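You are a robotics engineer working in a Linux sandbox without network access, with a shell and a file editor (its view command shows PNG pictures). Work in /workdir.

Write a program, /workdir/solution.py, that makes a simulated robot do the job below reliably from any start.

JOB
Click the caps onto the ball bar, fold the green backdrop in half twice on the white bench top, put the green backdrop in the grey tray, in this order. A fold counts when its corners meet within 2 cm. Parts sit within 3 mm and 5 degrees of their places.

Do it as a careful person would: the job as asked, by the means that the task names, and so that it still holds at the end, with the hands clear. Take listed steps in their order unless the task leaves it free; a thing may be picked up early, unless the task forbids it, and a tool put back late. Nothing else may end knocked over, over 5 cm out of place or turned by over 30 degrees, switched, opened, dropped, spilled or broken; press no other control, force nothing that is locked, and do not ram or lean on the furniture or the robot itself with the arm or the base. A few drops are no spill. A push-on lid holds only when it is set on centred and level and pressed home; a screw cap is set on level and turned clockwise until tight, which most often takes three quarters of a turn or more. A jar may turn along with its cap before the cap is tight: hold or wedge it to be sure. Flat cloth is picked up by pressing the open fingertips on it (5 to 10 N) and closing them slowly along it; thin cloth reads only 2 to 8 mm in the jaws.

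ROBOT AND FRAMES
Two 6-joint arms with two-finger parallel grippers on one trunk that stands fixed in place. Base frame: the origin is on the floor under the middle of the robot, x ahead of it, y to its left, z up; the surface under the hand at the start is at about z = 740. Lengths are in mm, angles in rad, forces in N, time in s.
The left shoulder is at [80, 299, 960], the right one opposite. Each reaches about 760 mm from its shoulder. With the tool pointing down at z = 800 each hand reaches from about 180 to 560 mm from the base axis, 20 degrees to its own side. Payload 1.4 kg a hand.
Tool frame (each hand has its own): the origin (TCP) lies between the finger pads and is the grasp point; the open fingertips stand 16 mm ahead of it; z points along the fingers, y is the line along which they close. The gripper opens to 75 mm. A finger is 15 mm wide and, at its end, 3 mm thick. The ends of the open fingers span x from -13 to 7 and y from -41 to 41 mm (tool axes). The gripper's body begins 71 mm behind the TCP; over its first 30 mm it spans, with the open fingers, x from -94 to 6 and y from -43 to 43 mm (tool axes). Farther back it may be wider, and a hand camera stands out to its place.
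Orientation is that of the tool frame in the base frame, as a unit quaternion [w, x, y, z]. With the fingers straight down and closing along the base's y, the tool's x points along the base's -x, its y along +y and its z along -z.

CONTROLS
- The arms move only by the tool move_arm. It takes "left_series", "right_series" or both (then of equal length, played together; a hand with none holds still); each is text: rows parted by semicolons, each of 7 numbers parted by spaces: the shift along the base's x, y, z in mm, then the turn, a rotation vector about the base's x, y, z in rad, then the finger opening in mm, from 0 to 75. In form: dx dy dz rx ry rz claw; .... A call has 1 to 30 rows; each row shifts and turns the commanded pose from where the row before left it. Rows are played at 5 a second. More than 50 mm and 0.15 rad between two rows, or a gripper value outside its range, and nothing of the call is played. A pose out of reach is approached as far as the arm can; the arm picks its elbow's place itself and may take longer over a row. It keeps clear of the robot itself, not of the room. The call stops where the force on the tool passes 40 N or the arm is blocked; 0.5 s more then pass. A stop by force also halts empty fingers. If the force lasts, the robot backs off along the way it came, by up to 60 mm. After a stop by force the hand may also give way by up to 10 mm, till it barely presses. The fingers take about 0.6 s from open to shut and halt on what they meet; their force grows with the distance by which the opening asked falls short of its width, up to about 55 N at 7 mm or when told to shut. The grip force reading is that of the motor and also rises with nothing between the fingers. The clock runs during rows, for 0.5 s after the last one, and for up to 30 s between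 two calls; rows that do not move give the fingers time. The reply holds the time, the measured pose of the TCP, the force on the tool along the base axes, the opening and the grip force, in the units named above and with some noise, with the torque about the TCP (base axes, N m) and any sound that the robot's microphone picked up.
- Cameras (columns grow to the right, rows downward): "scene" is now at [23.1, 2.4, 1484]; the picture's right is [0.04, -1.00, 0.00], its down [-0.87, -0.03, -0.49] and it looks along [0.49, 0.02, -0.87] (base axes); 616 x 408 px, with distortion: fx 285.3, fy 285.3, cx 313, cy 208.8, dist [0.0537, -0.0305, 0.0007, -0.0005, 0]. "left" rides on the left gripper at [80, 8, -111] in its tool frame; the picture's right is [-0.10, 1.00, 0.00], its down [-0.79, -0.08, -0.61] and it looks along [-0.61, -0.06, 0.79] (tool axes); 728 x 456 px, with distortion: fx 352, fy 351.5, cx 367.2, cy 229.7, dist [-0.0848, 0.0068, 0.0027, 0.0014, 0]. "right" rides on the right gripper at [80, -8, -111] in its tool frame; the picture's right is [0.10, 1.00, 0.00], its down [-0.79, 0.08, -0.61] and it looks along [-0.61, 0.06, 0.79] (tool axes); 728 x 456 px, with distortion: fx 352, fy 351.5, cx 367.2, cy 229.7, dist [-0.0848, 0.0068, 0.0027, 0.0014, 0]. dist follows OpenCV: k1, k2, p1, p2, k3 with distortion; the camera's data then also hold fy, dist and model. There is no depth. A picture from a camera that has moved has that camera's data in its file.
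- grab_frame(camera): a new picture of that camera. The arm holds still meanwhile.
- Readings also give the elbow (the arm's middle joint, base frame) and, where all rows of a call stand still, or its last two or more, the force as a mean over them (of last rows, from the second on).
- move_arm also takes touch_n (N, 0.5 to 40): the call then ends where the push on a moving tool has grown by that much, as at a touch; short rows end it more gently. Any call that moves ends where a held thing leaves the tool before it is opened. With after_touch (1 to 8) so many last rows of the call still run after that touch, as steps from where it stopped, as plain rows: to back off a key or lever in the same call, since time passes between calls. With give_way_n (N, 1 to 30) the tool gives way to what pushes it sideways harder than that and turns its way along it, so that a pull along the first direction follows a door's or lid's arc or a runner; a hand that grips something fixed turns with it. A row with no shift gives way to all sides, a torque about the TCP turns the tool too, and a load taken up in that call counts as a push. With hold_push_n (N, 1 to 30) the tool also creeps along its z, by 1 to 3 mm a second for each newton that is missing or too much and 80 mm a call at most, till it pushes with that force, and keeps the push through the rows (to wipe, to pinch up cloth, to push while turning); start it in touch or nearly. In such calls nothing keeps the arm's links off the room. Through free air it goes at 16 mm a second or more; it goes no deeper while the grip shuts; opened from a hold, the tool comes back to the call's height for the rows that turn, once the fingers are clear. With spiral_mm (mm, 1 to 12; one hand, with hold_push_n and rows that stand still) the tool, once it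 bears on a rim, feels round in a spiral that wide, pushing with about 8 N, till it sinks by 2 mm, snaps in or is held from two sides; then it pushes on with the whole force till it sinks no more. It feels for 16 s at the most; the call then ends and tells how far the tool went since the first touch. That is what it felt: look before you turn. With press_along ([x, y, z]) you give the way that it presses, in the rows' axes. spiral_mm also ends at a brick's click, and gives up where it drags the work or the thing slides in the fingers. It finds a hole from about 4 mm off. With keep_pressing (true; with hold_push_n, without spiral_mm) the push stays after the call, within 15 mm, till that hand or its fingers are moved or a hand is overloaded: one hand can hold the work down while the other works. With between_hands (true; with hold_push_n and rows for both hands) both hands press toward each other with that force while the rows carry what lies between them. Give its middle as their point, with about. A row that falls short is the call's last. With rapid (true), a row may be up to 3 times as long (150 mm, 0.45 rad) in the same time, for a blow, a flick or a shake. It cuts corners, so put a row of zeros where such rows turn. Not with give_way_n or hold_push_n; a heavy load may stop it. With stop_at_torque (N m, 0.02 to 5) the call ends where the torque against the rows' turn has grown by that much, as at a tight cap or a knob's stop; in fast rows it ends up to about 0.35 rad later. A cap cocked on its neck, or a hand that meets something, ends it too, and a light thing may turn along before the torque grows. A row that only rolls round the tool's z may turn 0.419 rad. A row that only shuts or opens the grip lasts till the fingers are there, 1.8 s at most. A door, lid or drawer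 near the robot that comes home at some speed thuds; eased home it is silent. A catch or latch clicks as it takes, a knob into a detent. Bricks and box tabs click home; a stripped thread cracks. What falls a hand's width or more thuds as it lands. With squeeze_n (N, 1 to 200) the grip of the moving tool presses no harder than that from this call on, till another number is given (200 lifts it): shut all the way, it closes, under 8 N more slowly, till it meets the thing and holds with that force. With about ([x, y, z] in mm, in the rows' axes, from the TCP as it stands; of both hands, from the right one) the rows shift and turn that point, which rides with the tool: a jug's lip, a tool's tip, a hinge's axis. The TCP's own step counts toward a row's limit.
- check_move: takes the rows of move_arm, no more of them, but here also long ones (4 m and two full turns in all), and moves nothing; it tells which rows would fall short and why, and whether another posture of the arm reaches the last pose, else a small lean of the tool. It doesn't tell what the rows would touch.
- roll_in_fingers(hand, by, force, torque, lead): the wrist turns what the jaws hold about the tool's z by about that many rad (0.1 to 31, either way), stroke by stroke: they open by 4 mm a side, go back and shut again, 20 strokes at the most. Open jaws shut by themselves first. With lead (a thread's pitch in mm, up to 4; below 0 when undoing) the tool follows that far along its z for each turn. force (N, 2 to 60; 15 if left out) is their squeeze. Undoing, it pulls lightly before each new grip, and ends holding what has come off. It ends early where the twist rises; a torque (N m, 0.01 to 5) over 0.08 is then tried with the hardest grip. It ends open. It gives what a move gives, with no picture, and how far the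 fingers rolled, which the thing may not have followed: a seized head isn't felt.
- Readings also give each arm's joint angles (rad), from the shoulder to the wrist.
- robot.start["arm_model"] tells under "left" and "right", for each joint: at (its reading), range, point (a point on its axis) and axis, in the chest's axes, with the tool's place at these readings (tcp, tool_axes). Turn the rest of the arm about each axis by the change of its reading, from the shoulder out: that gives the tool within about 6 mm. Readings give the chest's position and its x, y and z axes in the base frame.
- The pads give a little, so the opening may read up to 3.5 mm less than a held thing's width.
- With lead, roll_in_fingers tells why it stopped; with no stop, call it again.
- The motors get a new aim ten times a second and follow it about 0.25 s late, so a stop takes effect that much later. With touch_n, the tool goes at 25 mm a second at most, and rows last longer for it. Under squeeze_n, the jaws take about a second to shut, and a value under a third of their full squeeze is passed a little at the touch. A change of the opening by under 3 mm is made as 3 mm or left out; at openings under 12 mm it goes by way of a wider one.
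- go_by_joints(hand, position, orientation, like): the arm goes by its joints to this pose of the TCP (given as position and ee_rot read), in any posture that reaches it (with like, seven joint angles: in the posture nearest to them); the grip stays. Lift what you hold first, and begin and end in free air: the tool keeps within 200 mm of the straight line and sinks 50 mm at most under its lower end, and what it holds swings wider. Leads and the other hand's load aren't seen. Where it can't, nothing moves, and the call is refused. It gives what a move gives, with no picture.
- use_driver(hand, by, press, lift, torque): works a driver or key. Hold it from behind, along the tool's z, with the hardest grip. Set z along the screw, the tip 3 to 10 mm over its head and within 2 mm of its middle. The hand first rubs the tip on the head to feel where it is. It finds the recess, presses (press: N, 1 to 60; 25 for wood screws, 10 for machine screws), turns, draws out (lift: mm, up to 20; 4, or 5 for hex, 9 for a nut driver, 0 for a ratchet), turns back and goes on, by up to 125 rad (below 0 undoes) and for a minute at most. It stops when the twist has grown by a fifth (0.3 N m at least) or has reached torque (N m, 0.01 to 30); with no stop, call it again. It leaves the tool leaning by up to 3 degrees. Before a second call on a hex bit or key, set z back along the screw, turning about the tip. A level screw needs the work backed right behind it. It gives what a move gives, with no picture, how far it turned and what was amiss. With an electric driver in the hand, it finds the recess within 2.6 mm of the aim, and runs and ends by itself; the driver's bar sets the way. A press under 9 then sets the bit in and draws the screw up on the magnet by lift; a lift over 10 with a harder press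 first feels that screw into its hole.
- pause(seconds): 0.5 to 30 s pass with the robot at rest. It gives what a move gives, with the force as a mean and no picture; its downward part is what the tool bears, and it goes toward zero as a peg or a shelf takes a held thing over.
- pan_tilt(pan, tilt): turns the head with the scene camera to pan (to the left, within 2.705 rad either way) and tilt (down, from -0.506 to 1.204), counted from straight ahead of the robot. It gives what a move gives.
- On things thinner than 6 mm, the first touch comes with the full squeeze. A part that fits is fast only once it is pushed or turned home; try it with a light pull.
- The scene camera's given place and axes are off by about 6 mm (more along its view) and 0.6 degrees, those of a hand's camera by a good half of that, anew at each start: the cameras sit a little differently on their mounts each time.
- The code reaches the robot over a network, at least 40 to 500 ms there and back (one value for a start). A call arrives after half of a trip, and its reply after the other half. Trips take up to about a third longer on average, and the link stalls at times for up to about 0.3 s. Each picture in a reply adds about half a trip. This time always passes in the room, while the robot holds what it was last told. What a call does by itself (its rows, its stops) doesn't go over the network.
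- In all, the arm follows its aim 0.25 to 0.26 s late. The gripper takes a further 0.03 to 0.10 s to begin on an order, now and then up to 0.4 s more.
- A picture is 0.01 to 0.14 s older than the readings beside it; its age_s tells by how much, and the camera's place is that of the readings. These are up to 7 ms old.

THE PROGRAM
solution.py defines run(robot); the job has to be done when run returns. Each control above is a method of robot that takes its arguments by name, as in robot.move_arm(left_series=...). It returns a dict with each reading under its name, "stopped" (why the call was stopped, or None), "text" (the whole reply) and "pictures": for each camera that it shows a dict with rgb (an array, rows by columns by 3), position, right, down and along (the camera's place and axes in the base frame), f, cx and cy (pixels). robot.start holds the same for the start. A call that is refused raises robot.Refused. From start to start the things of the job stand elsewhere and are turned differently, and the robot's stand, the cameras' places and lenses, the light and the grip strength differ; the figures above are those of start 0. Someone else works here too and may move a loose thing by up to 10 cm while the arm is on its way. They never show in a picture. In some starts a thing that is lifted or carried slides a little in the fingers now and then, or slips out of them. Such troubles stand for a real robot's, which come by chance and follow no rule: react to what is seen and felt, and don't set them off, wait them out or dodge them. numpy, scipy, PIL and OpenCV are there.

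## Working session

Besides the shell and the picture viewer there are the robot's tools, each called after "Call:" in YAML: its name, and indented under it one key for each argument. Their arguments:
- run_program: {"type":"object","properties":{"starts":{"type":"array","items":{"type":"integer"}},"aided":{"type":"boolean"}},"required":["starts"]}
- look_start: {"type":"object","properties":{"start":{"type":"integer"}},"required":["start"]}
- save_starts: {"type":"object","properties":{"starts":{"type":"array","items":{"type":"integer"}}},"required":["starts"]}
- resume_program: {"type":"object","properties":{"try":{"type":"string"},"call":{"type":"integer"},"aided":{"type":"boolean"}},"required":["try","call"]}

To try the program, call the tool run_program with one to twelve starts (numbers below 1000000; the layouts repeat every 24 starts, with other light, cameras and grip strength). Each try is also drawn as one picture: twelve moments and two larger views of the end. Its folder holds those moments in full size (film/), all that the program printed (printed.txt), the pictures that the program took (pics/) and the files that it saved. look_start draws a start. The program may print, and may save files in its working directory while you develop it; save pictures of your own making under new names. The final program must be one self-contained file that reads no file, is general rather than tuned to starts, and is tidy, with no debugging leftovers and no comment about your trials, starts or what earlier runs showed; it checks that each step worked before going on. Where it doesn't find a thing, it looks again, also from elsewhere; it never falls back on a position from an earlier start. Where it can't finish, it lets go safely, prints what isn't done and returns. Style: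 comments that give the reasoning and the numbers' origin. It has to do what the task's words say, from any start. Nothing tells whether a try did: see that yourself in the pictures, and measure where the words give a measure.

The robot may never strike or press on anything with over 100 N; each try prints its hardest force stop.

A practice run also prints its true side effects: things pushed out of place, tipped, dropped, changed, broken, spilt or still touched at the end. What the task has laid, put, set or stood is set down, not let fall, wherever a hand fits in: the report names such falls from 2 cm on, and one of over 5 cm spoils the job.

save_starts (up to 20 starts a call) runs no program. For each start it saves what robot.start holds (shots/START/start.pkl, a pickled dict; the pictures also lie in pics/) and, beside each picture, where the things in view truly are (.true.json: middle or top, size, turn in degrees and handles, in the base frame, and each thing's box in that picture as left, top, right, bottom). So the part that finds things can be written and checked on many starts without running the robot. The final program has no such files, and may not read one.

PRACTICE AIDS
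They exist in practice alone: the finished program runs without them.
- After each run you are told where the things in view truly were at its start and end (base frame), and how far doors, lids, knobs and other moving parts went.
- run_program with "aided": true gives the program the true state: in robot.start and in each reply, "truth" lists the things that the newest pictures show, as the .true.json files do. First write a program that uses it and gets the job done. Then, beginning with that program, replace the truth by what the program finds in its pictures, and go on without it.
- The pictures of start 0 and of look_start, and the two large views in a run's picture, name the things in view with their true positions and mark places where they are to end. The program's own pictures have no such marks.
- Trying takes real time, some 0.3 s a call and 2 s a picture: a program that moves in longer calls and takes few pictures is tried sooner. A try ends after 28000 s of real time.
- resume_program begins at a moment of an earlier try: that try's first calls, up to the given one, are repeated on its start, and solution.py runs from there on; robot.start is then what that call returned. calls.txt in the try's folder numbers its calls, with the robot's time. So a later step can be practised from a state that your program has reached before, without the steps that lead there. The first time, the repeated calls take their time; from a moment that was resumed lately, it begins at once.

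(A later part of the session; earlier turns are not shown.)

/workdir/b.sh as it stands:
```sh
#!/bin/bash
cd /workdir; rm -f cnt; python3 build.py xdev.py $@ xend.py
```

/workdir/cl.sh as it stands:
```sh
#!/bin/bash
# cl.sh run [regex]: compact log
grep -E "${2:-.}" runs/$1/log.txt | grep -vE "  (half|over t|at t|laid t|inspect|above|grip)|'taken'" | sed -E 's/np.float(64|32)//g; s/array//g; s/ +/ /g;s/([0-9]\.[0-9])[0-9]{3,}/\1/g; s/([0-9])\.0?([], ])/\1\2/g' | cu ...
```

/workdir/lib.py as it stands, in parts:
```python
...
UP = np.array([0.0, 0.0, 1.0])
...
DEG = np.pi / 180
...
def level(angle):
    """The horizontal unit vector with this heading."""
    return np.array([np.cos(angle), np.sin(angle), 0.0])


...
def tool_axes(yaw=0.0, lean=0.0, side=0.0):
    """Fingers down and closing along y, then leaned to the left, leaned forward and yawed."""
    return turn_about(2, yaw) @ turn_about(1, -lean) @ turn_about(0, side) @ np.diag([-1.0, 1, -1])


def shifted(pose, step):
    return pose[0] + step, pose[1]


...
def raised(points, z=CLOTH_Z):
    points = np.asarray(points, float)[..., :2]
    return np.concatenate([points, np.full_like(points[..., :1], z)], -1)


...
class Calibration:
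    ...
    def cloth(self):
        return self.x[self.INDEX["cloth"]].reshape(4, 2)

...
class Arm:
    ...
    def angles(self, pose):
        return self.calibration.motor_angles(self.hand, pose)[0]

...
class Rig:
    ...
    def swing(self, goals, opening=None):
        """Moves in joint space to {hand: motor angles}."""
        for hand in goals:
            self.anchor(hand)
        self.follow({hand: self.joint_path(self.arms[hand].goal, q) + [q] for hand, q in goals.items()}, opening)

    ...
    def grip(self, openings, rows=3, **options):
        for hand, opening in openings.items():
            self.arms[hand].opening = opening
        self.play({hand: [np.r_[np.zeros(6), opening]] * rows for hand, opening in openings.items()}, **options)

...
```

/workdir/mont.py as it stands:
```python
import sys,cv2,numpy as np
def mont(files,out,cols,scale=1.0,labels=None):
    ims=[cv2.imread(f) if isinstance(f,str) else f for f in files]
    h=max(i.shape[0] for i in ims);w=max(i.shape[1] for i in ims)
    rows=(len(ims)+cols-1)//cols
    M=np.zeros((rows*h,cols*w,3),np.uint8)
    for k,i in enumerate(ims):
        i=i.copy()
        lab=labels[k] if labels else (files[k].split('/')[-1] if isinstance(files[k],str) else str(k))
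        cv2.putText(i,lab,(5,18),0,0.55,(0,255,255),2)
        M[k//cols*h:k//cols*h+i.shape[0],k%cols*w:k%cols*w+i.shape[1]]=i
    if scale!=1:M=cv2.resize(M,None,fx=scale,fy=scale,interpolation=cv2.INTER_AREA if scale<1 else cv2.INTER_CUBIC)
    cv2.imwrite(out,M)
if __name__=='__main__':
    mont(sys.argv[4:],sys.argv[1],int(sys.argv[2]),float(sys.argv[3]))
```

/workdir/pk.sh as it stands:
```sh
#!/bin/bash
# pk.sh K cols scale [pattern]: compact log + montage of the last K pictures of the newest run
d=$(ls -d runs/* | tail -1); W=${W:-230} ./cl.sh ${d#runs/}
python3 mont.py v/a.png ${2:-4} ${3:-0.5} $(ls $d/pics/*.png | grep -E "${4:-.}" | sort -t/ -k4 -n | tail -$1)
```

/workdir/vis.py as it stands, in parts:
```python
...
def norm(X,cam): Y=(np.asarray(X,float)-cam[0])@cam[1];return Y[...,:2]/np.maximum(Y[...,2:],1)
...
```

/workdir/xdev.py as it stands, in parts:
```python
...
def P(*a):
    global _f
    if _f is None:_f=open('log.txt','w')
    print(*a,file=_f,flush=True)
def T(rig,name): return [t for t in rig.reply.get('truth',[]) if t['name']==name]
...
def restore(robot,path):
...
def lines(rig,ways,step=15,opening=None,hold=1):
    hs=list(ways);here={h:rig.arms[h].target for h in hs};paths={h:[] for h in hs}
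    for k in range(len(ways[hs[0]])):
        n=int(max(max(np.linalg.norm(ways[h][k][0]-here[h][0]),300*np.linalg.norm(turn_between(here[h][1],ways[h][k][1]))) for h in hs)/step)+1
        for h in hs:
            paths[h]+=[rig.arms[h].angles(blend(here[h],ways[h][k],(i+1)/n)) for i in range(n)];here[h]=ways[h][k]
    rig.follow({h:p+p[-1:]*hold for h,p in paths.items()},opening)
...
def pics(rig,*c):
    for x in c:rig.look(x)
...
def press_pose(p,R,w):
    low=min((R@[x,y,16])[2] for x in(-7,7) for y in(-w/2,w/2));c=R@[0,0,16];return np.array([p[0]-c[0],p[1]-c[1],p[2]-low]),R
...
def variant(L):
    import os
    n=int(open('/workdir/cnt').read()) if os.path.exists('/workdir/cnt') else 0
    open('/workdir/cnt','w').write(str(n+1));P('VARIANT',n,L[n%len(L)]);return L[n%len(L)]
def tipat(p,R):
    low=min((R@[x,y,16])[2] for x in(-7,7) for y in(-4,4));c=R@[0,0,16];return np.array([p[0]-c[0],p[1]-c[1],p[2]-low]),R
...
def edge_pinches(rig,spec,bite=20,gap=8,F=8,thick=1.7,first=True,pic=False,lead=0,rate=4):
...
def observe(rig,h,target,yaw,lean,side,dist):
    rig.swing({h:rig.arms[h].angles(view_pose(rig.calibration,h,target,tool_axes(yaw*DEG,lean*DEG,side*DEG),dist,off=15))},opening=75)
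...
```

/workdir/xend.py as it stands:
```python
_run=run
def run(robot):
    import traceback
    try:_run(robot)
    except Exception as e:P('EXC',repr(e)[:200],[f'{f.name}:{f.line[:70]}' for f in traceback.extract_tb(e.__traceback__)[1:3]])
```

```bash
cd /workdir && cat src/b_vision.py
```

```text
# --------------------------------------------------------------------------------------
# Pictures
# --------------------------------------------------------------------------------------

# Straight pieces of the open left gripper's outline, clockwise as its camera sees them:
# start and end in tool axes, triangulated from pictures of the open and shut fingers.
# The right gripper is its mirror image.
FINGER_OUTLINE = np.array([
    [-38.6, -60.5, -60.6, 6.3, -60.2, -60.9], [7.2, -60.4, -51.3, 7.1, -44.5, -13.1],
    [7.2, -43.1, -8.6, 7.0, -39.4, 13.4], [6.7, -38.9, 15.4, 6.6, -37.0, 14.6],
    [-9.7, -38.4, 17.1, -54.5, -40.1, -38.1], [0.1, -19.1, -68.7, 0.1, 0.9, -68.7],
    [7.1, 7.9, -62.1, 6.2, 25.2, -61.6], [-38.8, 38.0, -29.1, -2.3, 35.8, 10.3],
    [6.8, 37.4, 14.6, 7.1, 38.8, 14.7], [7.1, 39.5, 12.6, 7.1, 43.4, -8.7],
    [7.2, 44.3, -12.9, 7.4, 58.3, -46.6], [6.9, 59.6, -51.2, 6.7, 59.8, -65.5],
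    [3.6, 61.2, -67.4, -33.0, 61.1, -67.4]]).reshape(-1, 2, 3)
# A finger is a tapering plate. For some z: the x of its back edge and its thickness.
# Its front edge is at x = 7 throughout.
FINGER_SECTIONS = [(16, -7, 3), (6, -17, 4.5), (-6, -28, 6), (-20, -41, 10), (-32, -53, 15),
                   (-42, -66, 19), (-52, -94, 24), (-70, -94, 24)]
BLUR_SHRINK = 0.5  # px by which glare from the white bench eats into a dark or red outline


def gripper_parts(opening):
    """Convex pieces, in tool axes, that cover what a hand camera sees of its own gripper."""
    parts = [grid((-60, 6), (-62, 62), (-68, -100))]
    for s in (1, -1):
        for pair in ((0, 2), (2, 5), (5, 7)):
            sections = [FINGER_SECTIONS[i] for i in pair]
            parts.append(np.vstack([grid((max(x, -66), 7.5), s * (opening / 2 + np.array([0, t])), [z])
                                    for z, x, t in sections]))
        parts.append(grid((-30, 7), s * (opening / 2 + np.array([-36, 25])), (-61, -76)))
    return parts


def grown(mask, pixels):
    disc = cv2.getStructuringElement(cv2.MORPH_ELLIPSE, (2 * pixels + 1,) * 2)
    return cv2.dilate(mask.astype(np.uint8), disc) > 0


class View:
    """One picture with its lens model and the best estimate of the camera's pose."""

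    def __init__(self, camera, picture):
        self.camera = camera
        self.rgb = np.asarray(picture["rgb"])
        self.focal = np.array([picture["f"], picture.get("fy", picture["f"])], float)
        self.centre = np.array([picture["cx"], picture["cy"]], float)
        self.dist = np.array(picture.get("dist", np.zeros(5)), float)
        u, _, v = np.linalg.svd(np.array([picture[k] for k in ("right", "down", "along")], float).T)
        self.read_pose = (np.array(picture["position"], float), u @ v)
        self.pose = self.read_pose
        self.hidden = np.zeros(self.rgb.shape[:2], bool)
        r, g, b = cv2.split(cv2.GaussianBlur(self.rgb.astype(np.float32) / 255, (0, 0), 0.8))
        # Each field is high inside the kind of thing it is named for.
        self.field = {"red": r - np.maximum(g, b), "green": g - np.maximum(r, b),
                      "dark": -np.maximum(r, np.maximum(g, b)), "white": np.minimum(r, np.minimum(g, b))}
        # Ratios do not change with the light; the 0.1 keeps grain in black things out.
        self.red = self.field["red"] > 0.3 * (r + 0.1)
        self.green = self.field["green"] > 0.14 * (g + 0.1)

    def flat(self, points, pose=None):
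        """Undistorted image coordinates (x / z, y / z) of points in space."""
        position, axes = self.pose if pose is None else pose
        local = (points - position) @ axes
        return local[..., :2] / np.maximum(local[..., 2:], 1.0)

    def distort(self, flat):
        k1, k2, p1, p2, k3 = self.dist
        x, y = np.moveaxis(flat, -1, 0)
        r = np.minimum(x * x + y * y, 2.0)  # the polynomial folds back outside the picture
        gain = 1 + r * (k1 + r * (k2 + r * k3))
        skew = np.minimum(1, 2.0 / (x * x + y * y + 1e-9))
        bent = np.stack([x * gain + skew * (2 * p1 * x * y + p2 * (3 * x * x + y * y)),
                         y * gain + skew * (2 * p2 * x * y + p1 * (x * x + 3 * y * y))], -1)
        return np.clip(bent * self.focal + self.centre, -5000, 5000)

    def pixels(self, points, pose=None):
        return self.distort(self.flat(points, pose))

    def on_plane(self, pixels, z):
        """Where the rays through these pixels meet the level z."""
        pixels = np.asarray(pixels, float)
        flat = (pixels - self.centre) / self.focal
        for _ in range(8):
            flat = flat + (pixels - self.distort(flat)) / self.focal
        ray = np.concatenate([flat, np.ones_like(flat[..., :1])], -1) @ self.pose[1].T
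        return self.pose[0] + ray * (z - self.pose[0][2]) / np.minimum(ray[..., 2:], -0.02)

    @staticmethod
    def sample(image, pixels, outside):
        """The image's values at the nearest pixels."""
        x, y = np.moveaxis(np.rint(pixels).astype(int), -1, 0)
        inside = (x >= 0) & (y >= 0) & (x < image.shape[1]) & (y < image.shape[0])
        return np.where(inside, image[y * inside, x * inside], outside)

    def sees(self, points):
        return ~self.sample(self.hidden, self.pixels(points), True)

    def cover(self, bodies, pose=None, grow=0):
        """The mask of the pixels that these convex bodies (clouds of points) cover."""
        mask = np.zeros(self.hidden.shape, np.uint8)
        for body in bodies:
            rim = self.outline(body, pose, gap=6, whole=True)[1]
            if len(rim):
                cv2.fillPoly(mask, [np.rint(rim).astype(np.int32)], 1)
        return grown(mask, grow)

    def outline(self, body, pose=None, gap=4, whole=False):
        """Points along a convex body's silhouette, with their pixels and outward normals."""
        pose = self.pose if pose is None else pose
        depth = (body - pose[0]) @ pose[1][:, 2]
        body, depth = body[depth > 10], depth[depth > 10]
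        if len(body) < 3:
            return np.zeros((0, 3)), np.zeros((0, 2)), np.zeros((0, 2))
        flat = self.flat(body, pose)
        hull = cv2.convexHull(flat.astype(np.float32), returnPoints=False)[:, 0]
        a, b = hull, np.roll(hull, -1)
        run = np.r_[0, np.cumsum(np.linalg.norm(flat[b] - flat[a], axis=1))]
        spots = np.linspace(0, run[-1], int(min(run[-1] * self.focal[0] / gap, 500)) + 8, endpoint=False)
        if whole:
            spots = np.union1d(spots, run[:-1])
        k = np.clip(np.searchsorted(run, spots, "right") - 1, 0, len(a) - 1)
        a, b, t = a[k], b[k], (spots - run[k]) / (run[k + 1] - run[k] + 1e-12)
        t = t * depth[a] / (t * depth[a] + (1 - t) * depth[b])
        points = body[a] + t[:, None] * (body[b] - body[a])
        here = self.flat(points, pose)
        pixels = self.distort(here)
        tangent = unit(self.distort(here + 1e-3 * unit(flat[b] - flat[a])) - pixels)
        return points, pixels, tangent[:, ::-1] * [1, -1]

    def find_edges(self, kind, pixels, normals, reach, hidden):
        """The steepest fall of a field along each normal: its pixel, and the fall over 2 px."""
        if not len(pixels):
            return pixels, np.zeros(0)
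        steps = np.arange(-reach - 1.5, reach + 1.6, 0.5)
        spots = (pixels[:, None] + steps[:, None] * normals[:, None]).astype(np.float32)
        profile = cv2.remap(self.field[kind], spots[..., 0], spots[..., 1], cv2.INTER_LINEAR,
                            borderMode=cv2.BORDER_REPLICATE)
        blind = self.sample(hidden, spots, True)
        fall = np.where(blind[:, :-4] | blind[:, 4:], 0, profile[:, :-4] - profile[:, 4:])
        k, rows = fall[:, 1:-1].argmax(1) + 1, np.arange(len(fall))
        before, peak, after = fall[rows, k - 1], fall[rows, k], fall[rows, k + 1]
        is_peak = (np.minimum(before, after) > 0) & (peak >= np.maximum(before, after))
        offset = steps[k + 2] + is_peak * 0.25 * (before - after) / np.minimum(before - 2 * peak + after, -1e-6)
        return pixels + offset[:, None] * normals, peak * is_peak


def robust_step(misfit, x, prior, step, scale, noise=1.5):
    """Gauss-Newton steps on pixel misfits with Cauchy weights, with a zero-mean prior on x.

    `prior` is an information matrix. Neighbouring edge points err together, hence a noise
    of 1.5 px although each is found to 0.3 px. Gives x, its information and the misfits.
    """
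    for _ in range(3):
        r, jacobian = slopes(misfit, x, step)
        weighted = jacobian.T / (1 + (r / scale) ** 2) / noise ** 2
        information = weighted @ jacobian + prior
        x = x - np.linalg.solve(information, weighted @ r + prior @ x)
    return x, information, misfit(x)


def nudged(pose, x):
    """A pose shifted by x[:3] and turned by x[3:6], both along its parent's axes."""
    return pose[0] + x[:3], turn(x[3:6]) @ pose[1]


POSE_STEP = np.array([0.1] * 3 + [3e-4] * 3)


def nominal_mount(hand):
    """A hand camera's pose in tool axes as the robot reports it."""
    s = SIDE[hand]
    along = unit([-0.6094, -0.0597 * s, 0.7906])
    right = unit(np.cross([-0.7869, -0.0771 * s, -0.6123], along))
    return np.array([80.5, 7.7 * s, -110.8]), np.c_[right, np.cross(along, right), along]


def fit_mount(view):
    """The camera's true pose in tool axes, from the outline of the fully open fingers."""
    s, nominal = SIDE[view.camera], nominal_mount(view.camera)
    ends = FINGER_OUTLINE * [1, s, 1]
    counts = np.clip(np.linalg.norm(ends[:, 1] - ends[:, 0], axis=1) / 4, 3, 14).astype(int)
    points = np.vstack([np.linspace(a, b, n) for (a, b), n in zip(ends, counts)])
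    pixels = view.pixels(points, nominal)
    ahead = view.pixels(points + 0.01 * np.repeat(ends[:, 1] - ends[:, 0], counts, 0), nominal)
    normals = s * unit(ahead - pixels)[:, ::-1] * [1, -1]
    # The mount is some mm off, up to 30 px on the fingers: search before fitting.
    shifts = grid(*[np.arange(-9, 9.1, 1.0)] * 3)
    trial = view.pixels(points - shifts[:, None], nominal)
    contrast = sum(w * view.sample(view.field["dark"], trial - w * 4 * normals, -0.5) for w in (1, -1))
    x = np.r_[shifts[np.clip(contrast, -0.25, 0.25).sum(1).argmax()], 0, 0, 0]
    prior = np.diag(1 / np.array([2.5] * 3 + [0.3 * DEG] * 3) ** 2)
    for reach in (6, 4, 2, 2):
        found, strength = view.find_edges("dark", view.pixels(points, nudged(nominal, x)), normals, reach,
                                          np.zeros_like(view.hidden))

        def misfit(y):
            return (((view.pixels(points, nudged(nominal, y)) - found) * normals).sum(1) + 0.65)[strength > 0.06]

        x, _, r = robust_step(misfit, x, prior, POSE_STEP, reach / 3, noise=0.7)
    return nudged(nominal, x), np.sum(np.abs(r) < 1) / len(points)


# --------------------------------------------------------------------------------------
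# The ball bar and the caps, with sizes measured in calibrated pictures
# --------------------------------------------------------------------------------------

BAR_LENGTH, BAR_WIDTH, BAR_TOP = 260.0, 44.0, BENCH_Z + 17.5
BALL_SPOTS, BALL_RADIUS, BALL_Z = (-105.0, -35.0, 35.0, 105.0), 15.0, BENCH_Z + 46.5
COLLAR_RADIUS, COLLAR_TOP = 16.0, BENCH_Z + 24.0  # the bright disc at the foot of each stem
CAP_RADIUS, CAP_LENGTH = 19.0, 50.0
SEATED_Z = BAR_TOP + CAP_LENGTH / 2


def cap_body(centre, axis):
    """A cap's silhouette shape; both of its ends have a small bevel."""
    return np.vstack([cylinder(centre, axis, CAP_RADIUS, CAP_LENGTH - 2.5),
                      cylinder(centre, axis, CAP_RADIUS - 1.2, CAP_LENGTH - 0.5)])


def bar_bodies(bar, eye, capped):
    """(kind, points) for the convex parts of the bar that a camera at `eye` can see."""
    slab = np.vstack([grid((-a, a), (-b, b), (BENCH_Z, BAR_TOP))
                      for a, b in ((BAR_LENGTH / 2, BAR_WIDTH / 2 - 2), (BAR_LENGTH / 2 - 2, BAR_WIDTH / 2))])
    bodies = [("dark", from_frame(bar, slab))]
    for k, along in enumerate(BALL_SPOTS):
        ball, collar, seat = from_frame(bar, [[along, 0, z] for z in (BALL_Z, COLLAR_TOP - 3, SEATED_Z)])
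        if k in capped:
            bodies.append(("red", cap_body(seat, UP)))
            continue
        sight = ball - eye
        near = BALL_RADIUS ** 2 / (sight @ sight)
        bodies.append(("white", cylinder(ball - near * sight, unit(sight), BALL_RADIUS * np.sqrt(1 - near), 0)))
        bodies.append(("collar", cylinder(collar, UP, COLLAR_RADIUS, 6)))
    return bodies


def search_bar(view, poses):
    """How well each bar pose fits: dark between the balls, bright balls, bright bench around."""
    dark = [[x, y, BAR_TOP] for x in (-126, -70, 0, 70, 126) for y in (-15, 15)]
    dark += [[x, y, BAR_TOP - 4] for x in (-105, -35, 35, 105) for y in (-20, 20)]
    around = [[x, y, BENCH_Z + 8] for x in (-110, -70, 0, 70, 110) for y in (-38, 38)]
    around += [[x, y, BENCH_Z + 8] for x in (-146, 146) for y in (-12, 12)]
    c, s = np.cos(poses[:, 2:]), np.sin(poses[:, 2:])
    value = -view.field["dark"] / np.percentile(-view.field["dark"], 80)
    brightness = np.where(view.red, 1, np.clip((value - 0.35) / 0.35, 0, 1))
    brightness = np.where(view.hidden, 0.5, brightness)
    score = 0
    for local, sign in ((dark, -1), (around, 1), ([[x, 0, BALL_Z] for x in BALL_SPOTS], 1)):
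        x, y, z = np.array(local, float).T
        points = np.stack([poses[:, :1] + c * x - s * y, poses[:, 1:2] + s * x + c * y, 0 * c + z], -1)
        score = score + sign * (2 * view.sample(brightness, view.pixels(points), 0.5) - 1).mean(1) / 3
    return score


def find_bar(view):
    """The bar's pose (x, y, heading) that fits a view best, or None."""
    poses = grid(np.arange(250, 700, 8), np.arange(50, 550, 6), np.arange(-40, 41, 8) * DEG)
    best = poses[search_bar(view, poses).argmax()]
    poses = best + grid(np.arange(-12, 13, 2), np.arange(-8, 9, 1), np.arange(-6, 7, 1) * DEG)
    score = search_bar(view, poses)
    view.bar_score = score.max()  #DEV
    return poses[score > score.max() - 0.02].mean(0) if score.max() > 0.6 else None


LYING_Z, STANDING_Z = BENCH_Z + CAP_RADIUS, BENCH_Z + CAP_LENGTH / 2


def match_cap(view, caps, reach):
    """Slides each guess at a cap up to `reach` mm over the picture to meet a red outline.

    Gives the best one, moved there along its own level, and its mean contrast.
    """
    best = (None, 0.0)
    redness = np.where(view.hidden, np.nan, np.clip(view.field["red"], 0, 0.3) / 0.3)
    for centre, axis in caps:
        _, pixels, normals = view.outline(cap_body(centre, axis), gap=3)
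        scale = view.focal[0] / np.linalg.norm(centre - view.pose[0])
        shifts = grid(*[np.arange(-reach, reach + 1, 1.5) * scale] * 2)
        spots, probe = pixels + shifts[:, None], max(1.3, 2 * scale) * normals
        inside, outside = (view.sample(redness, spots + side * probe, np.nan) for side in (-1, 1))
        score = np.nan_to_num(inside - outside, nan=0.2).sum(1) / max(len(pixels), 1)
        if score.max() > best[1]:
            best = (view.on_plane(view.pixels(centre) + shifts[score.argmax()], centre[2]), axis), score.max()
< truncated lines 287-310 >
...       place, offsets = nudged((cap[0], local.T), y @ ways)
            return ((view.pixels(place + offsets.T) - found) * normals).sum(1)[good] - BLUR_SHRINK

        x, _, r = robust_step(misfit, x, np.diag(1 / np.square(spread)), np.array(spread) / 100, reach / 3)
    return nudged(cap, x @ ways), np.sum(np.abs(r) < max(1, 0.6 * scale)) / len(points)


def fit_resting_cap(view, cap):
    """Fits a cap that rests on something: its place, its heading, and a little its height."""
    return fit_cap(view, cap, np.eye(6)[[0, 1, 2, 5]], [15, 15, 1.5, 0.3])


def find_cap(view, near, reach):
    """The cap, lying or standing on the bench, within `reach` mm of a point; None if there is none."""
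    for reach in (reach, 6):
        guesses = [(raised(near, LYING_Z), level(a)) for a in np.arange(0, 180, 12) * DEG]
        cap, contrast = match_cap(view, guesses + [(raised(near, STANDING_Z), -UP)], reach)
        if contrast < 0.3:
            return None
        near = cap[0]
    cap, share = fit_resting_cap(view, cap)
    view.cap_fit = (contrast, share)  #DEV
    return cap if share > 0.4 else None


def end_brightness(view, cap):
    """The end of a cap that faces the camera: its outward axis, how squarely it shows, and
    how bright its middle is against its rim. An open end has a dark middle."""
    centre, axis = cap
    outward = axis * np.sign((view.pose[0] - centre) @ axis)
    end = centre + outward * CAP_LENGTH / 2
    middle, rim = (view.pixels(np.vstack([cylinder(end, outward, r, 0, 24) for r in radii])) for radii in ((4, 8, 11), (17,)))
    if view.sample(view.hidden, middle, True).mean() > 0.3:
        return outward, 0.0, 1.0
    red = np.where(view.hidden, np.nan, view.rgb[..., 0])
    dark, bright = np.nanpercentile(view.sample(red, middle, np.nan), 30), np.nanmedian(view.sample(red, rim, np.nan))
    return outward, outward @ unit(view.pose[0] - end), dark / bright


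# --------------------------------------------------------------------------------------
# The cloth
# --------------------------------------------------------------------------------------

CLOTH_Z = BENCH_Z + 1.0


def raised(points, z=CLOTH_Z):
    points = np.asarray(points, float)[..., :2]
    return np.concatenate([points, np.full_like(points[..., :1], z)], -1)


def fit_line(points, scale):
    """A robust line through 2D points: a point on it, its direction and the share that fits."""
    middle, along = np.median(points, 0), unit(np.median(points[len(points) // 2:], 0) - np.median(points[:len(points) // 2], 0))
    for width in (3 * scale, scale, scale):
        weight = 1 / (1 + ((points - middle) @ [-along[1], along[0]] / width) ** 2)
        middle = weight @ points / weight.sum()
        along = np.linalg.svd((points - middle) * np.sqrt(weight)[:, None], full_matrices=False)[2][0]
    return middle, along, np.mean(np.abs((points - middle) @ [-along[1], along[0]]) < scale)


def find_corner(view, corners, k, doubt, z=CLOTH_Z, span=70.0):
    """Where corner k of a flat green polygon shows, from its two edges; None if it does not."""
    corners = raised(corners, z)
    corner, ways = corners[k], [unit(corners[(k + d) % 4] - corners[k]) for d in (1, -1)]
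    pixel_size = np.linalg.norm(corner - view.pose[0]) / view.focal[0]
    for reach in (np.clip(doubt / pixel_size, 3, 40), 3):
        lines = []
        for way, other in (ways, ways[::-1]):
            points = corner + np.linspace(max(6, 2.5 * pixel_size), span, 20)[:, None] * way
            pixels = view.pixels(points)
            normals = unit(view.pixels(points + way) - pixels)[:, ::-1] * [1, -1]
            normals *= -np.sign(((view.pixels(points + other) - pixels) * normals).sum(1))[:, None]
            found, strength = view.find_edges("green", pixels, normals, reach, view.hidden)
            good = (strength > 0.035) & view.sample(view.green, found - 3 * normals, False) \
                & (view.sample(view.field["white"], found + 3 * normals, 0) > 0.3)  # bench, not arm, beyond it
            if good.sum() < 9 or not good[:8].any():
                return None
            middle, along, share = fit_line(view.on_plane(found[good], z)[:, :2], 0.4 + 0.5 * pixel_size)
            if (share < 0.7 and reach == 3) or abs(along @ way[:2]) < 0.95:
                return None
            lines.append((middle, along * np.sign(along @ way[:2])))
        (a, u), (b, v) = lines
        corner, ways = raised(a + u * np.linalg.solve(np.c_[u, -v], b - a)[0], z), [raised(u, 0), raised(v, 0)]
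    return corner


# --------------------------------------------------------------------------------------
# Self-calibration
# --------------------------------------------------------------------------------------

class Calibration:
    """A Kalman filter over the errors of the readings and the places of fixed landmarks.

    A joint's true angle is its reading plus an offset, a share of its travel, and play that
    depends on which way the motor pulls; the tool and the arm's root are some mm out of place
    too. Each picture of the bar, or of the cloth's corners, measures the camera's true pose
    and so corrects these. The usual values and their spreads are from fits to such pictures.
    """

    ARM_USUAL = np.r_[np.array([0, -1.0, 0.8] + [0] * 9 + [-0.2, -0.09, -0.02, -0.1, -0.1, -0.07]) * DEG, 0.5, 0, -2.5, 0, 0, 0]
    ARM_SPREAD = np.r_[np.array([1.5, 0.8, 0.8, 3, 3, 3] + [0.6] * 6 + [0.08] * 6) * DEG, 1, 1, 2, 8, 4, 3]
    INDEX = {"left": np.arange(24), "right": np.arange(24, 48), "scene": np.arange(48, 54),
             "bar": np.arange(54, 57), "cloth": np.arange(57, 65)}
    VIEW_SPREAD = np.array([0.5] * 3 + [0.15 * DEG] * 3)  # what the model leaves unexplained

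    def __init__(self):
        self.x = np.r_[self.ARM_USUAL, self.ARM_USUAL, np.zeros(17)]
        self.cov = np.diag(np.r_[self.ARM_SPREAD, self.ARM_SPREAD, [5.0] * 3, [0.6 * DEG] * 3, np.ones(11)] ** 2)
        self.mount = {hand: nominal_mount(hand) for hand in SIDE}
        # The tool is read degrees wrong but only millimetres out of place, so these errors
        # must nearly cancel in the middle of the work space.
        for hand, s in SIDE.items():
            q = inverse(hand, np.array([430.0, 300 * s, 880]), tool_axes())[0]
            link = slopes(lambda x: self.tool_pose(hand, q, 0.0, x)[0], self.x, np.full(len(self.x), 1e-4))[1]
            self.cov -= self.cov @ link.T @ np.linalg.solve(link @ self.cov @ link.T + 3.0 ** 2 * np.eye(3), link @ self.cov)

    @property
    def bar(self):
        return self.x[self.INDEX["bar"]]

    @property
    def cloth(self):
        return self.x[self.INDEX["cloth"]].reshape(4, 2)

    def set_landmark(self, name, value, spread):
        i = self.INDEX[name]
        self.x[i] = np.ravel(value)
        self.cov[i, :] = self.cov[:, i] = 0
        self.cov[i, i] = np.square(spread)

    def loosen(self, name, spread):
        """Allows for a landmark having been pushed about."""
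        i = self.INDEX[name]
        self.cov[i, i] += np.square(spread)

    def joint_error(self, hand, q, pull, x=None):
        e = (self.x if x is None else x)[self.INDEX[hand]]
        return e[:6] + e[6:12] * (q - JOINT_MIDDLE) + e[12:18] * pull

    def tool_pose(self, hand, q, pull, x=None):
        e = (self.x if x is None else x)[self.INDEX[hand]]
        position, axes = forward(hand, q + self.joint_error(hand, q, pull, x))
        return position + axes @ e[18:21] + e[21:], axes

    def motor_angles(self, hand, pose, pull=0.0):
        """The readings at which the tool truly has this pose, and the reach left over."""
        e = self.x[self.INDEX[hand]]
        q, spare = inverse(hand, pose[0] - pose[1] @ e[18:21] - e[21:], pose[1])
        return q - self.joint_error(hand, q - self.joint_error(hand, q, pull), pull), spare

    def camera_pose(self, view, x=None):
        if view.camera == "scene":
            e = (self.x if x is None else x)[self.INDEX["scene"]]
            position, axes = view.read_pose
            return position + axes @ e[:3], axes @ turn(e[3:])
        position, axes = self.tool_pose(view.camera, view.q, view.pull, x)
        offset, facing = self.mount[view.camera]
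        return position + axes @ offset, axes @ facing

    def local_problem(self, view, landmark):
        """The view's unknowns are its camera's pose and one landmark: their slopes and spread."""
        pose = self.camera_pose(view)
        used = np.r_[self.INDEX[view.camera], self.INDEX[landmark]]

        def local(values):
            x = self.x.copy()
            x[used] = values
            position, axes = self.camera_pose(view, x)
            return np.r_[position, turn_between(pose[1], axes), x[self.INDEX[landmark]]]

        link = np.zeros((6 + len(self.INDEX[landmark]), len(self.x)))
        link[:, used] = slopes(local, self.x[used], np.full(len(used), 1e-4))[1]
        spread = link @ self.cov @ link.T
        spread[:6, :6] += np.diag(self.VIEW_SPREAD ** 2)
        return pose, link, np.linalg.inv(spread)

    def absorb(self, link, prior, step, information):
        """Carries the solution of a view's local problem over to the whole state."""
        gain = self.cov @ link.T @ prior
        self.x = self.x + gain @ step
        self.cov = self.cov - gain @ (np.linalg.inv(prior) - np.linalg.inv(information)) @ gain.T
        self.cov = (self.cov + self.cov.T) / 2

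    def see_bar(self, view, capped=(), unsure=()):
        """Fits the bar's outlines in a view and learns from them. True if they fitted.

        `capped` are the balls with a seated cap; what stands at those in `unsure` is ignored.
        """
        pose, link, prior = self.local_problem(view, "bar")
        bar = self.bar
        ignored = view.hidden | view.cover([cylinder(from_frame(bar, [BALL_SPOTS[k], 0, BALL_Z + 5]), UP, 27, 70)
                                            for k in unsure], pose)
        not_red = ignored | grown(view.red, 2)

        def edges(x, reach):
            camera, place = nudged(pose, x), bar + x[6:]
            bodies = bar_bodies(place, camera[0], capped)
            covers = [view.cover([body], camera, 2) for _, body in bodies]
            ranges = [np.linalg.norm(body.mean(0) - camera[0]) for _, body in bodies]
            rows = []
            for i, (kind, body) in enumerate(bodies):
                if kind == "collar":
                    continue
                points, pixels, normals = view.outline(body, camera)
                keep = ~view.sample(ignored if kind == "red" else not_red, pixels, True)
                for j, (other, _) in enumerate(bodies):
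                    if j not in (0, i) and (i == 0 or other == "collar" or ranges[j] < ranges[i]):
                        keep &= ~view.sample(covers[j], pixels, False)
                if kind == "white":  # a ball stands out only against the dark bar
                    keep &= view.sample(covers[0], pixels + 5 * normals, False)
                points, pixels, normals = points[keep], pixels[keep], normals[keep]
                found, strength = view.find_edges(kind, pixels, normals, reach, ignored if kind == "red" else not_red)
                local = in_frame(place, points)
                rows.append(np.c_[local, found, normals, strength, np.full(len(found), BLUR_SHRINK * (kind != "white")),
                                  np.full(len(found), kind == "red")])
            return np.vstack(rows)

        # Start from the picture shift, within what is still uncertain, that meets most edges.
        rows = edges(np.zeros(9), 1)
        if len(rows) < 30:
            return False
        spread = np.linalg.inv(prior)
        middle = rows[:, :3].mean(0)
        _, move = slopes(lambda x: view.pixels(from_frame(bar + x[6:], middle), nudged(pose, x)), np.zeros(9),
                         np.r_[POSE_STEP, 0.1, 0.1, 3e-4])
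        doubt = move @ spread @ move.T
        span = np.clip(3 * np.sqrt(np.diag(doubt)), 4, 70)
        shifts = grid(*[np.arange(-s, s + 1, 2.0) for s in span])
        spots = view.pixels(from_frame(bar, rows[:, :3]), pose) + shifts[:, None]
        sign = np.where(rows[:, 8] > 0, 1, -1)
        fall = 0
        for side in (1, -1):
            probe = spots - 3.5 * side * rows[:, 5:7]
            value = np.where(rows[:, 9] > 0, view.sample(view.field["red"], probe, np.nan),
                             sign * view.sample(view.field["dark"], probe, np.nan))
            fall = fall + side * np.where(view.sample(view.hidden, probe, True), np.nan, value)
        best = shifts[np.clip(np.nan_to_num(fall), -0.3, 0.3).sum(1).argmax()]
        x = spread @ move.T @ np.linalg.solve(doubt + np.eye(2), best)

        for reach in (9, 6, 4, 2, 2):
            rows = edges(x, reach)
            expected, rows = len(rows), rows[rows[:, 7] > 0.08]
            if len(rows) < 25:
                return False

            def misfit(y):
                gap = view.pixels(from_frame(bar + y[6:], rows[:, :3]), nudged(pose, y)) - rows[:, 3:5]
                return (gap * rows[:, 5:7]).sum(1) - rows[:, 8]

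            x, information, r = robust_step(misfit, x, prior, np.r_[POSE_STEP, 0.1, 0.1, 3e-4], reach / 3)
        view.bar_fit = (np.sum(np.abs(r) < 1.2) / expected, x @ prior @ x, expected)  #DEV
        if np.sum(np.abs(r) < 1.2) < 0.6 * expected or x @ prior @ x > 80:
            return False
        self.absorb(link, prior, x, information)
        view.pose = nudged(pose, x)
        return True

    def see_cloth(self, view):
        """Learns from the corners of the cloth while it lies open. Gives how many were used."""
        pose, link, prior = self.local_problem(view, "cloth")
        view.pose, corners, step = pose, self.cloth, np.r_[POSE_STEP, np.full(8, 0.1)]
        spread, seen = np.linalg.inv(prior), {}

        def pixels(x):
            return view.pixels(raised(corners + x[6:].reshape(4, 2)), nudged(pose, x))

        move = slopes(lambda x: pixels(x).ravel(), np.zeros(14), step)[1].reshape(4, 2, -1)
        sizes = np.linalg.norm(raised(corners) - pose[0], axis=1) / view.focal[0]
        for k in range(4):
            doubt = 3 * np.sqrt(np.trace(move[k] @ spread @ move[k].T)) * sizes[k]
            found = find_corner(view, corners, k, doubt + 3)
            if found is not None:
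                seen[k] = view.pixels(found)
        if not seen:
            return 0
        keys = list(seen)
        noise = np.hypot(0.5, 0.7 / sizes[keys])[:, None]  # px; the cloth's own corner is good to 0.7 mm

        def misfit(x):
            return ((pixels(x)[keys] - list(seen.values())) / noise).ravel()

        x, information, r = robust_step(misfit, np.zeros(14), prior, step, np.inf, noise=1.0)
        view.cloth_fit = (len(keys), x @ prior @ x + r @ r)  #DEV
        if x @ prior @ x + r @ r > 12 + 5 * len(keys):
            return 0
        self.absorb(link, prior, x, information)
        view.pose = nudged(pose, x)
        return len(keys)
```

```bash
cd /workdir && tail -60 src/d_caps.py && cat t38.py && python3 t38.py && cat t34.py && cat build.py
```

```text
    pose = holding_pose(grip, (room.seat(ball), -UP), spin)
    rig.travel(CAP_HAND, shifted(pose, (OVER_BALL + 10) * UP), held=grip[0])
    for _ in range(3):
        view = rig.look(CAP_HAND)
        seen = track_bar(rig, view)
        view.pose = rig.calibration.camera_pose(view)
        grip = see_grip(rig, view, grip)
        before, pose = pose, holding_pose(grip, (room.seat(ball), -UP), spin)
        P("  over", ball, seen, getattr(view, "bar_fit", 0), pose[0] - before[0])  #DEV
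        if np.linalg.norm(pose[0] - before[0]) > 25 or rate_balls(room, grip)[ball][spin] < 0 or not holds_cap(rig):
            return grip  # the bar or the cap has moved: plan again
        rig.line(CAP_HAND, shifted(pose, OVER_BALL * UP), step=6)
        rig.settle(CAP_HAND, shifted(pose, OVER_BALL * UP), within=1.8)
        capst(rig, "  over")  #DEV
        clicked = press_home(rig, pose)
        rig.calibration.loosen("bar", [2, 2, 1 * DEG])
        if clicked:  # the bar is loose, and would come up with the cap
            room.capped.add(ball)
            rig.grip({CAP_HAND: CAP_OPENING}, rows=1)
        rig.line(CAP_HAND, shifted(pose, (OVER_BALL + 10) * UP), step=8)
        rig.anchor(CAP_HAND)
        if clicked:
            return None
    lay_cap_down(rig, grip)


def click_caps(rig):
    room, grip, tried, stops = rig.room, None, [], 0
    for _ in range(40):
        if stops > 6:
            break
        try:
            if holds_cap(rig):
                grip = see_grip(rig, cap_view(rig), grip)
                ratings = rate_balls(room, grip)
                ball = max(ratings, key=lambda k: ratings[k].max())
                if ratings[ball].max() > 2:
                    grip = click_cap(rig, grip, ball, ratings[ball].argmax())
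                else:
                    lay_cap_down(rig, grip)
                continue
            survey_caps(rig)
            P("survey", rig.reply["time"], room.capped, [c[0].round().tolist() for c in room.caps], rig.calibration.bar)  #DEV
            if len(room.capped) == 4:
                return
            if not room.caps:
                raise Failure("a cap is missing")
            # Near caps first, as they are in the way of the far ones; those that gave trouble last.
            cap = min(room.caps, key=lambda c: np.linalg.norm(c[0] - arm_root(CAP_HAND))
                      + 200 * sum(np.linalg.norm(c[0] - spot) < 20 for spot in tried))
            tried.append(cap[0])
            seen = inspect_cap(rig, cap)
            if seen is not None:
                room.caps = [seen if other is cap else other for other in room.caps]
                grip = take_cap(rig, seen)
        except Stopped as stop:
            P("STOPPED", stop)  #DEV
            stops += 1
            rig.back_off(CAP_HAND)
    raise Failure("not all caps would click on")
import json,glob,numpy as np
for s in range(24):
    th={}
    for f in glob.glob(f'shots/{s}/pics/*.true.json'):
        for t in json.load(open(f))['things']:th.setdefault(t['name'],t)
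    if not th:continue
    c=np.array(th['green backdrop']['own_corners']);b=th['ball bar'];t=th.get('grey tray',{})
    u=c[2]+c[3]-c[0]-c[1]
    print(s,'bar',[int(x) for x in b['centre'][:2]],'cloth',c.mean(0)[:2].astype(int),int(np.degrees(np.arctan2(u[1],u[0]))),'top',int(th['green backdrop']['top_z']),'tray',[int(x) for x in t.get('centre',[0,0])[:2]],t.get('yaw'))
0 bar [383, 290] cloth [440  43] 3 top 752 tray [412, -342] -90.0
1 bar [433, 290] cloth [478  12] 7 top 752 tray [464, -370] -88.0
2 bar [483, 340] cloth [492  81] 8 top 752 tray [0, 0] None
3 bar [433, 390] cloth [440 134] 2 top 752 tray [536, -239] -91.0
4 bar [483, 290] cloth [551  36] 4 top 752 tray [0, 0] None
5 bar [383, 290] cloth [439  29] 12 top 752 tray [0, 0] None
6 bar [383, 290] cloth [433  22] 7 top 752 tray [404, -333] -86.0
7 bar [483, 290] cloth [534  25] 2 top 752 tray [0, 0] None
8 bar [533, 190] cloth [544 -51] 5 top 752 tray [0, 0] None
9 bar [433, 340] cloth [524  83] 9 top 752 tray [0, 0] None
10 bar [383, 290] cloth [444  20] 4 top 752 tray [0, 0] None
11 bar [533, 240] cloth [582  -9] 7 top 752 tray [0, 0] None
12 bar [433, 340] cloth [441  64] 3 top 752 tray [0, 0] None
13 bar [483, 290] cloth [499  42] 2 top 752 tray [487, -348] -90.0
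14 bar [483, 340] cloth [552  62] 9 top 752 tray [507, -312] -95.0
15 bar [483, 290] cloth [533  33] 3 top 752 tray [0, 0] None
16 bar [483, 340] cloth [504  83] 3 top 752 tray [0, 0] None
17 bar [383, 340] cloth [438  60] 6 top 752 tray [390, -287] -96.0
18 bar [483, 390] cloth [543 104] 5 top 752 tray [0, 0] None
19 bar [433, 290] cloth [486  22] 14 top 752 tray [0, 0] None
20 bar [433, 290] cloth [529  21] 7 top 752 tray [0, 0] None
21 bar [483, 340] cloth [548  81] 0 top 752 tray [0, 0] None
22 bar [483, 290] cloth [540  38] 2 top 752 tray [0, 0] None
23 bar [483, 290] cloth [485  36] 8 top 752 tray [0, 0] None
from lib import *
import json,pickle,glob,sys
np.set_printoptions(precision=1,suppress=True,linewidth=190)
def loadpic(f):
    j=json.load(open(f.replace('.png','.json')));j['rgb']=cv2.imread(f)[...,::-1];return j
def calof(run,pk='state.pkl'):
    c=Calibration();c.__dict__.update(pickle.load(open(f'runs/{run}/{pk}','rb'))[0]);return c
def viewof(cal,f):
    cam=f.split('_')[-1][:-4];v=View(cam,loadpic(f))
    if cam in SIDE:
        o,fa=nominal_mount(cam);ax=v.read_pose[1]@fa.T;v.q=inverse(cam,v.read_pose[0]-ax@o,ax)[0];v.pull=0
    v.pose=cal.camera_pose(v);return v
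def ortho(v,x0,x1,y0,y1,s=2,z=742):
    X,Y=np.meshgrid(np.arange(x1,x0,-1/s),np.arange(y1,y0,-1/s),indexing='ij');p=np.stack([X,Y,0*X+z],-1);px=v.pixels(p).astype(np.float32)
    im=cv2.remap(v.rgb[...,::-1].copy(),px[...,0],px[...,1],cv2.INTER_LINEAR)
    for x in range(-(-x0//50)*50,x1,50):cv2.line(im,(0,int((x1-x)*s)),(8,int((x1-x)*s)),(0,0,255));cv2.putText(im,str(x),(9,int((x1-x)*s)+4),0,.35,(0,0,255))
    for y in range(-(-y0//50)*50,y1,50):cv2.line(im,(int((y1-y)*s),im.shape[0]-8),(int((y1-y)*s),im.shape[0]),(0,0,255));cv2.putText(im,str(y),(int((y1-y)*s)-10,im.shape[0]-10),0,.35,(0,0,255))
    return im
if __name__=='__main__':
    from mont import mont
    cal=calof('083_start0');mont([ortho(viewof(cal,f'runs/088_start0/pics/{n}.png'),330,560,-200,0) for n in('115_right','120_left','122_left')],'v/a.png',3)
import glob,sys,re
final='final' in sys.argv
s=''.join(open(f).read() for f in sorted(glob.glob('/workdir/src/[a-y]_*.py')))
if final:
    s=re.sub(r'(?ms)^[ ]*#DEV\{\n.*?#DEV\}\n','',s)
    s=''.join(l for l in s.splitlines(True) if '#DEV' not in l)
    open('/workdir/solution.py','w').write(s)
else:
    open('/workdir/lib.py','w').write(s)
    ex=[a for a in sys.argv[1:] if a.endswith('.py')]
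    if ex or 'dev' in sys.argv: open('/workdir/solution.py','w').write(s+''.join('\n\n'+open(e).read() for e in ex))
```

```bash
cd /workdir && cat > x66.py <<'E'
def corners(rig,tag):
    C=cloth(rig);t=T(rig,'green backdrop')[0]
    P(tag,C[0].astype(int),[(C[k]-C[0]).astype(int).tolist() for k in(1,2,3)],'max',int(np.linalg.norm(C[:,None]-C,axis=-1).max()),'top',t['top_z'])
def run(robot):
    bite,fl,zr,side=variant([(30,5,45,0),(45,5,45,0),(20,5,60,15)])
    rig=restore(robot,'/workdir/runs/122_start0/state.pkl');cal=rig.calibration;r=rig.arms['right'];h='right'
    yaw=-10*DEG;u=level(yaw);v=np.cross(UP,u)
    C=cloth(rig);D=raised((C[0]+C[3])/2);corners(rig,'begin')
    A=raised(C[0]*0+np.array([574,53,0])-77*u-192*v);R=tool_axes(yaw,fl*DEG)
    rig.swing({h:r.angles(shifted(press_pose(A+10*v,R,bite+10),50*UP))},opening=bite+10);pics(rig,h)
    g=edge_pinches(rig,{h:(A,v,R)},bite,gap=12,F=9,first=False,lead=1,thick=3.5)[h];t0=raised(g[0]+16*g[1][:,2]);pics(rig,h)
    tray=np.array([412,-342,741.])
    def at(p,z,yw,s):return tipat(raised(p,741+z),tool_axes(yw*DEG,fl*DEG,s*DEG))
    def go(*W,step=15):lines(rig,{h:list(W)},step=step)
    go(shifted(g,12*UP),at(t0-20*v,25,-10,side));corners(rig,'a');pics(rig,h)
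    go(at((435,-180),zr,-5,side),at((418,-230),zr,0,side));corners(rig,'b');pics(rig,h,'scene')
    go(at((412,-330),zr,0,side));corners(rig,'c');pics(rig,'scene')
    go(at((412,-395),22,0,side),at((412,-440+bite),10,0,side));corners(rig,'d')
    rig.grip({h:26},rows=1);p=r.target
    go(shifted(p,10*UP),shifted(p,100*UP));corners(rig,'up');pics(rig,h)
    observe(rig,h,tray,-20,15,0,300);pics(rig,h);corners(rig,'end')
E
./b.sh x66.py
```

```text
(no output)
```

Call:
resume_program:
  try: "122_start0"
  call: 105
  aided: true

```text
start 0: the program ran to its end; ended at 207 s after 21 calls; force stops 0; side effects: none; picture: runs/123_start0/film.png
truly, at the start (base frame, mm): sphere cap middle [653.0, 451.0, 759.0], turned -31.0 degrees; sphere cap middle [361.0, 394.0, 759.0], turned 169.0 degrees; sphere cap middle [281.0, 362.0, 759.0], turned -144.0 degrees; sphere cap middle [476.0, 379.0, 759.0], turned 149.0 degrees; green backdrop middle [440.0, 44.0, 741.0], its own corners [[278.0, 225.0, 741.0], [296.0, -154.0, 741.0], [604.0, -137.0, 741.0], [582.0, 241.0, 742.0]], 98% lying open; white bench top top [498.0, -295.0, 740.0], turned -90.0 degrees; tray top [412.0, -342.0, 744.0], turned -90.0 degrees; ball bar middle [383.0, 290.0, 771.0], turned -90.0 degrees; grey tray middle [412.0, -342.0, 752.0], turned -90.0 degrees
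truly, at the end (base frame, mm): sphere cap middle [653.0, 451.0, 759.0], turned -31.0 degrees; sphere cap middle [361.0, 394.0, 759.0], turned 169.0 degrees; sphere cap middle [281.0, 362.0, 759.0], turned -144.0 degrees; sphere cap middle [476.0, 379.0, 759.0], turned 149.0 degrees; green backdrop middle [410.0, -320.0, 748.0], its own corners [[484.0, -225.0, 745.0], [484.0, -238.0, 756.0], [481.0, -225.0, 750.0], [484.0, -229.0, 747.0]], 26% lying open; white bench top top [498.0, -295.0, 740.0], turned -90.0 degrees; tray top [412.0, -342.0, 744.0], turned -90.0 degrees; grey tray middle [412.0, -342.0, 752.0], turned -90.0 degrees; hexagon post middle [351.0, -546.0, 776.0], turned -90.0 degrees; hexagon post middle [409.0, -546.0, 776.0], turned -90.0 degrees; hexagon post middle [467.0, -546.0, 776.0], turned -90.0 degrees; ball bar middle [383.0, 290.0, 771.0], turned -90.0 degrees; hexagon post middle [525.0, -546.0, 776.0], turned -90.0 degrees; post holder middle [438.0, -575.0, 747.0], turned -90.0 degrees; hexagon post middle [351.0, -604.0, 776.0], turned -90.0 degrees; hexagon post middle [409.0, -604.0, 776.0], turned -90.0 degrees
```

```bash
cd /workdir && ./pk.sh 8 4 0.5
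```

```text
VARIANT 0 (30, 5, 45, 0)
begin [574 53 741] [[-3, -5, 11], [-3, 8, 4], [-1, -2, 2]] max 14 top 762.0
press right [-2.04 0.85 2.72] tilt -0.4 13.4
shut right inner moved -8.9 w 3.1 54.1
a [569 39 741] [[-3, -6, 11], [-3, 8, 5], [-1, -3, 2]] max 15 top 779.0
b [507 -77 741] [[-3, -6, 11], [-4, 8, 5], [-2, -2, 2]] max 15 top 802.0
c [ 491 -172 741] [[0, -11, 10], [-3, 0, 2], [0, -4, 2]] max 14 top 802.0
d [ 484 -225 745] [[0, -14, 11], [-4, -1, 5], [0, -4, 2]] max 17 top 774.0
up [ 484 -225 745] [[0, -13, 11], [-3, 0, 5], [0, -4, 2]] max 17 top 764.0
end [ 484 -225 745] [[0, -13, 11], [-3, 0, 5], [0, -4, 2]] max 17 top 764.0
```

View /workdir/v/a.png

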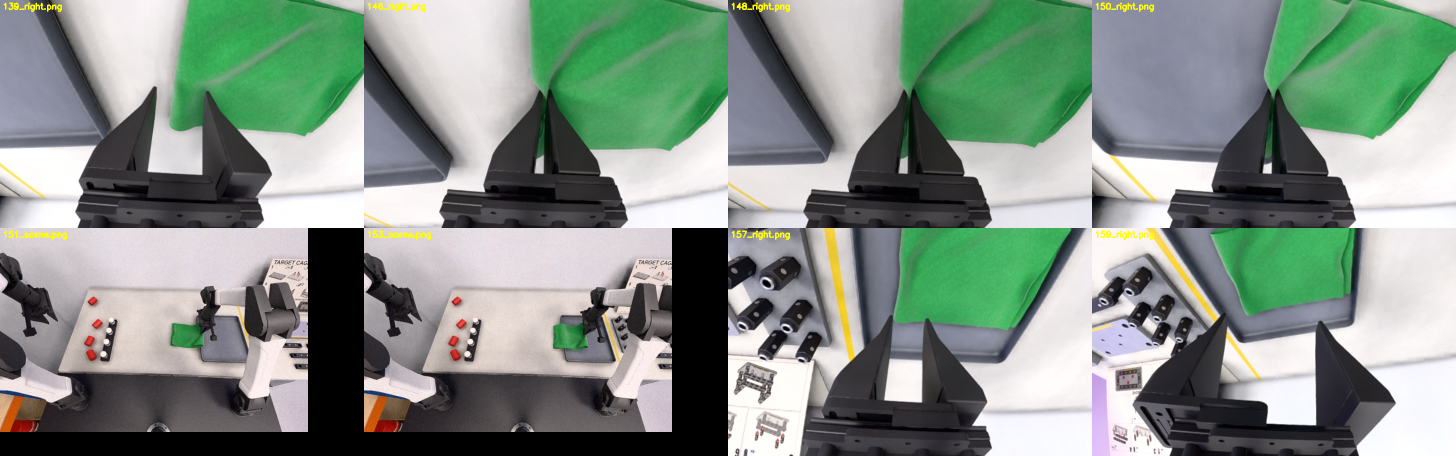

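Call:
resume_program:
  try: "122_start0"
  call: 105
  aided: true

```text
start 0: the program ran to its end; ended at 208 s after 22 calls; force stops 0; side effects: none; picture: runs/124_start0/film.png
truly, at the start (base frame, mm): sphere cap middle [653.0, 451.0, 759.0], turned -31.0 degrees; sphere cap middle [361.0, 394.0, 759.0], turned 169.0 degrees; sphere cap middle [281.0, 362.0, 759.0], turned -144.0 degrees; sphere cap middle [476.0, 379.0, 759.0], turned 149.0 degrees; green backdrop middle [440.0, 44.0, 741.0], its own corners [[278.0, 225.0, 741.0], [296.0, -154.0, 741.0], [604.0, -137.0, 741.0], [582.0, 241.0, 742.0]], 98% lying open; white bench top top [498.0, -295.0, 740.0], turned -90.0 degrees; tray top [412.0, -342.0, 744.0], turned -90.0 degrees; ball bar middle [383.0, 290.0, 771.0], turned -90.0 degrees; grey tray middle [412.0, -342.0, 752.0], turned -90.0 degrees
truly, at the end (base frame, mm): sphere cap middle [653.0, 451.0, 759.0], turned -31.0 degrees; sphere cap middle [361.0, 394.0, 759.0], turned 169.0 degrees; sphere cap middle [281.0, 362.0, 759.0], turned -144.0 degrees; sphere cap middle [476.0, 379.0, 759.0], turned 149.0 degrees; green backdrop middle [408.0, -320.0, 748.0], its own corners [[481.0, -221.0, 745.0], [479.0, -236.0, 756.0], [475.0, -224.0, 750.0], [482.0, -232.0, 747.0]], 25% lying open; white bench top top [498.0, -295.0, 740.0], turned -90.0 degrees; tray top [412.0, -342.0, 744.0], turned -90.0 degrees; grey tray middle [412.0, -342.0, 752.0], turned -90.0 degrees; hexagon post middle [351.0, -546.0, 776.0], turned -90.0 degrees; hexagon post middle [409.0, -546.0, 776.0], turned -90.0 degrees; hexagon post middle [467.0, -546.0, 776.0], turned -90.0 degrees; ball bar middle [383.0, 290.0, 771.0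], turned -90.0 degrees; post holder middle [438.0, -575.0, 747.0], turned -90.0 degrees; hexagon post middle [351.0, -604.0, 776.0], turned -90.0 degrees; hexagon post middle [409.0, -604.0, 776.0], turned -90.0 degrees; hexagon post middle [467.0, -604.0, 776.0], turned -90.0 degrees
```

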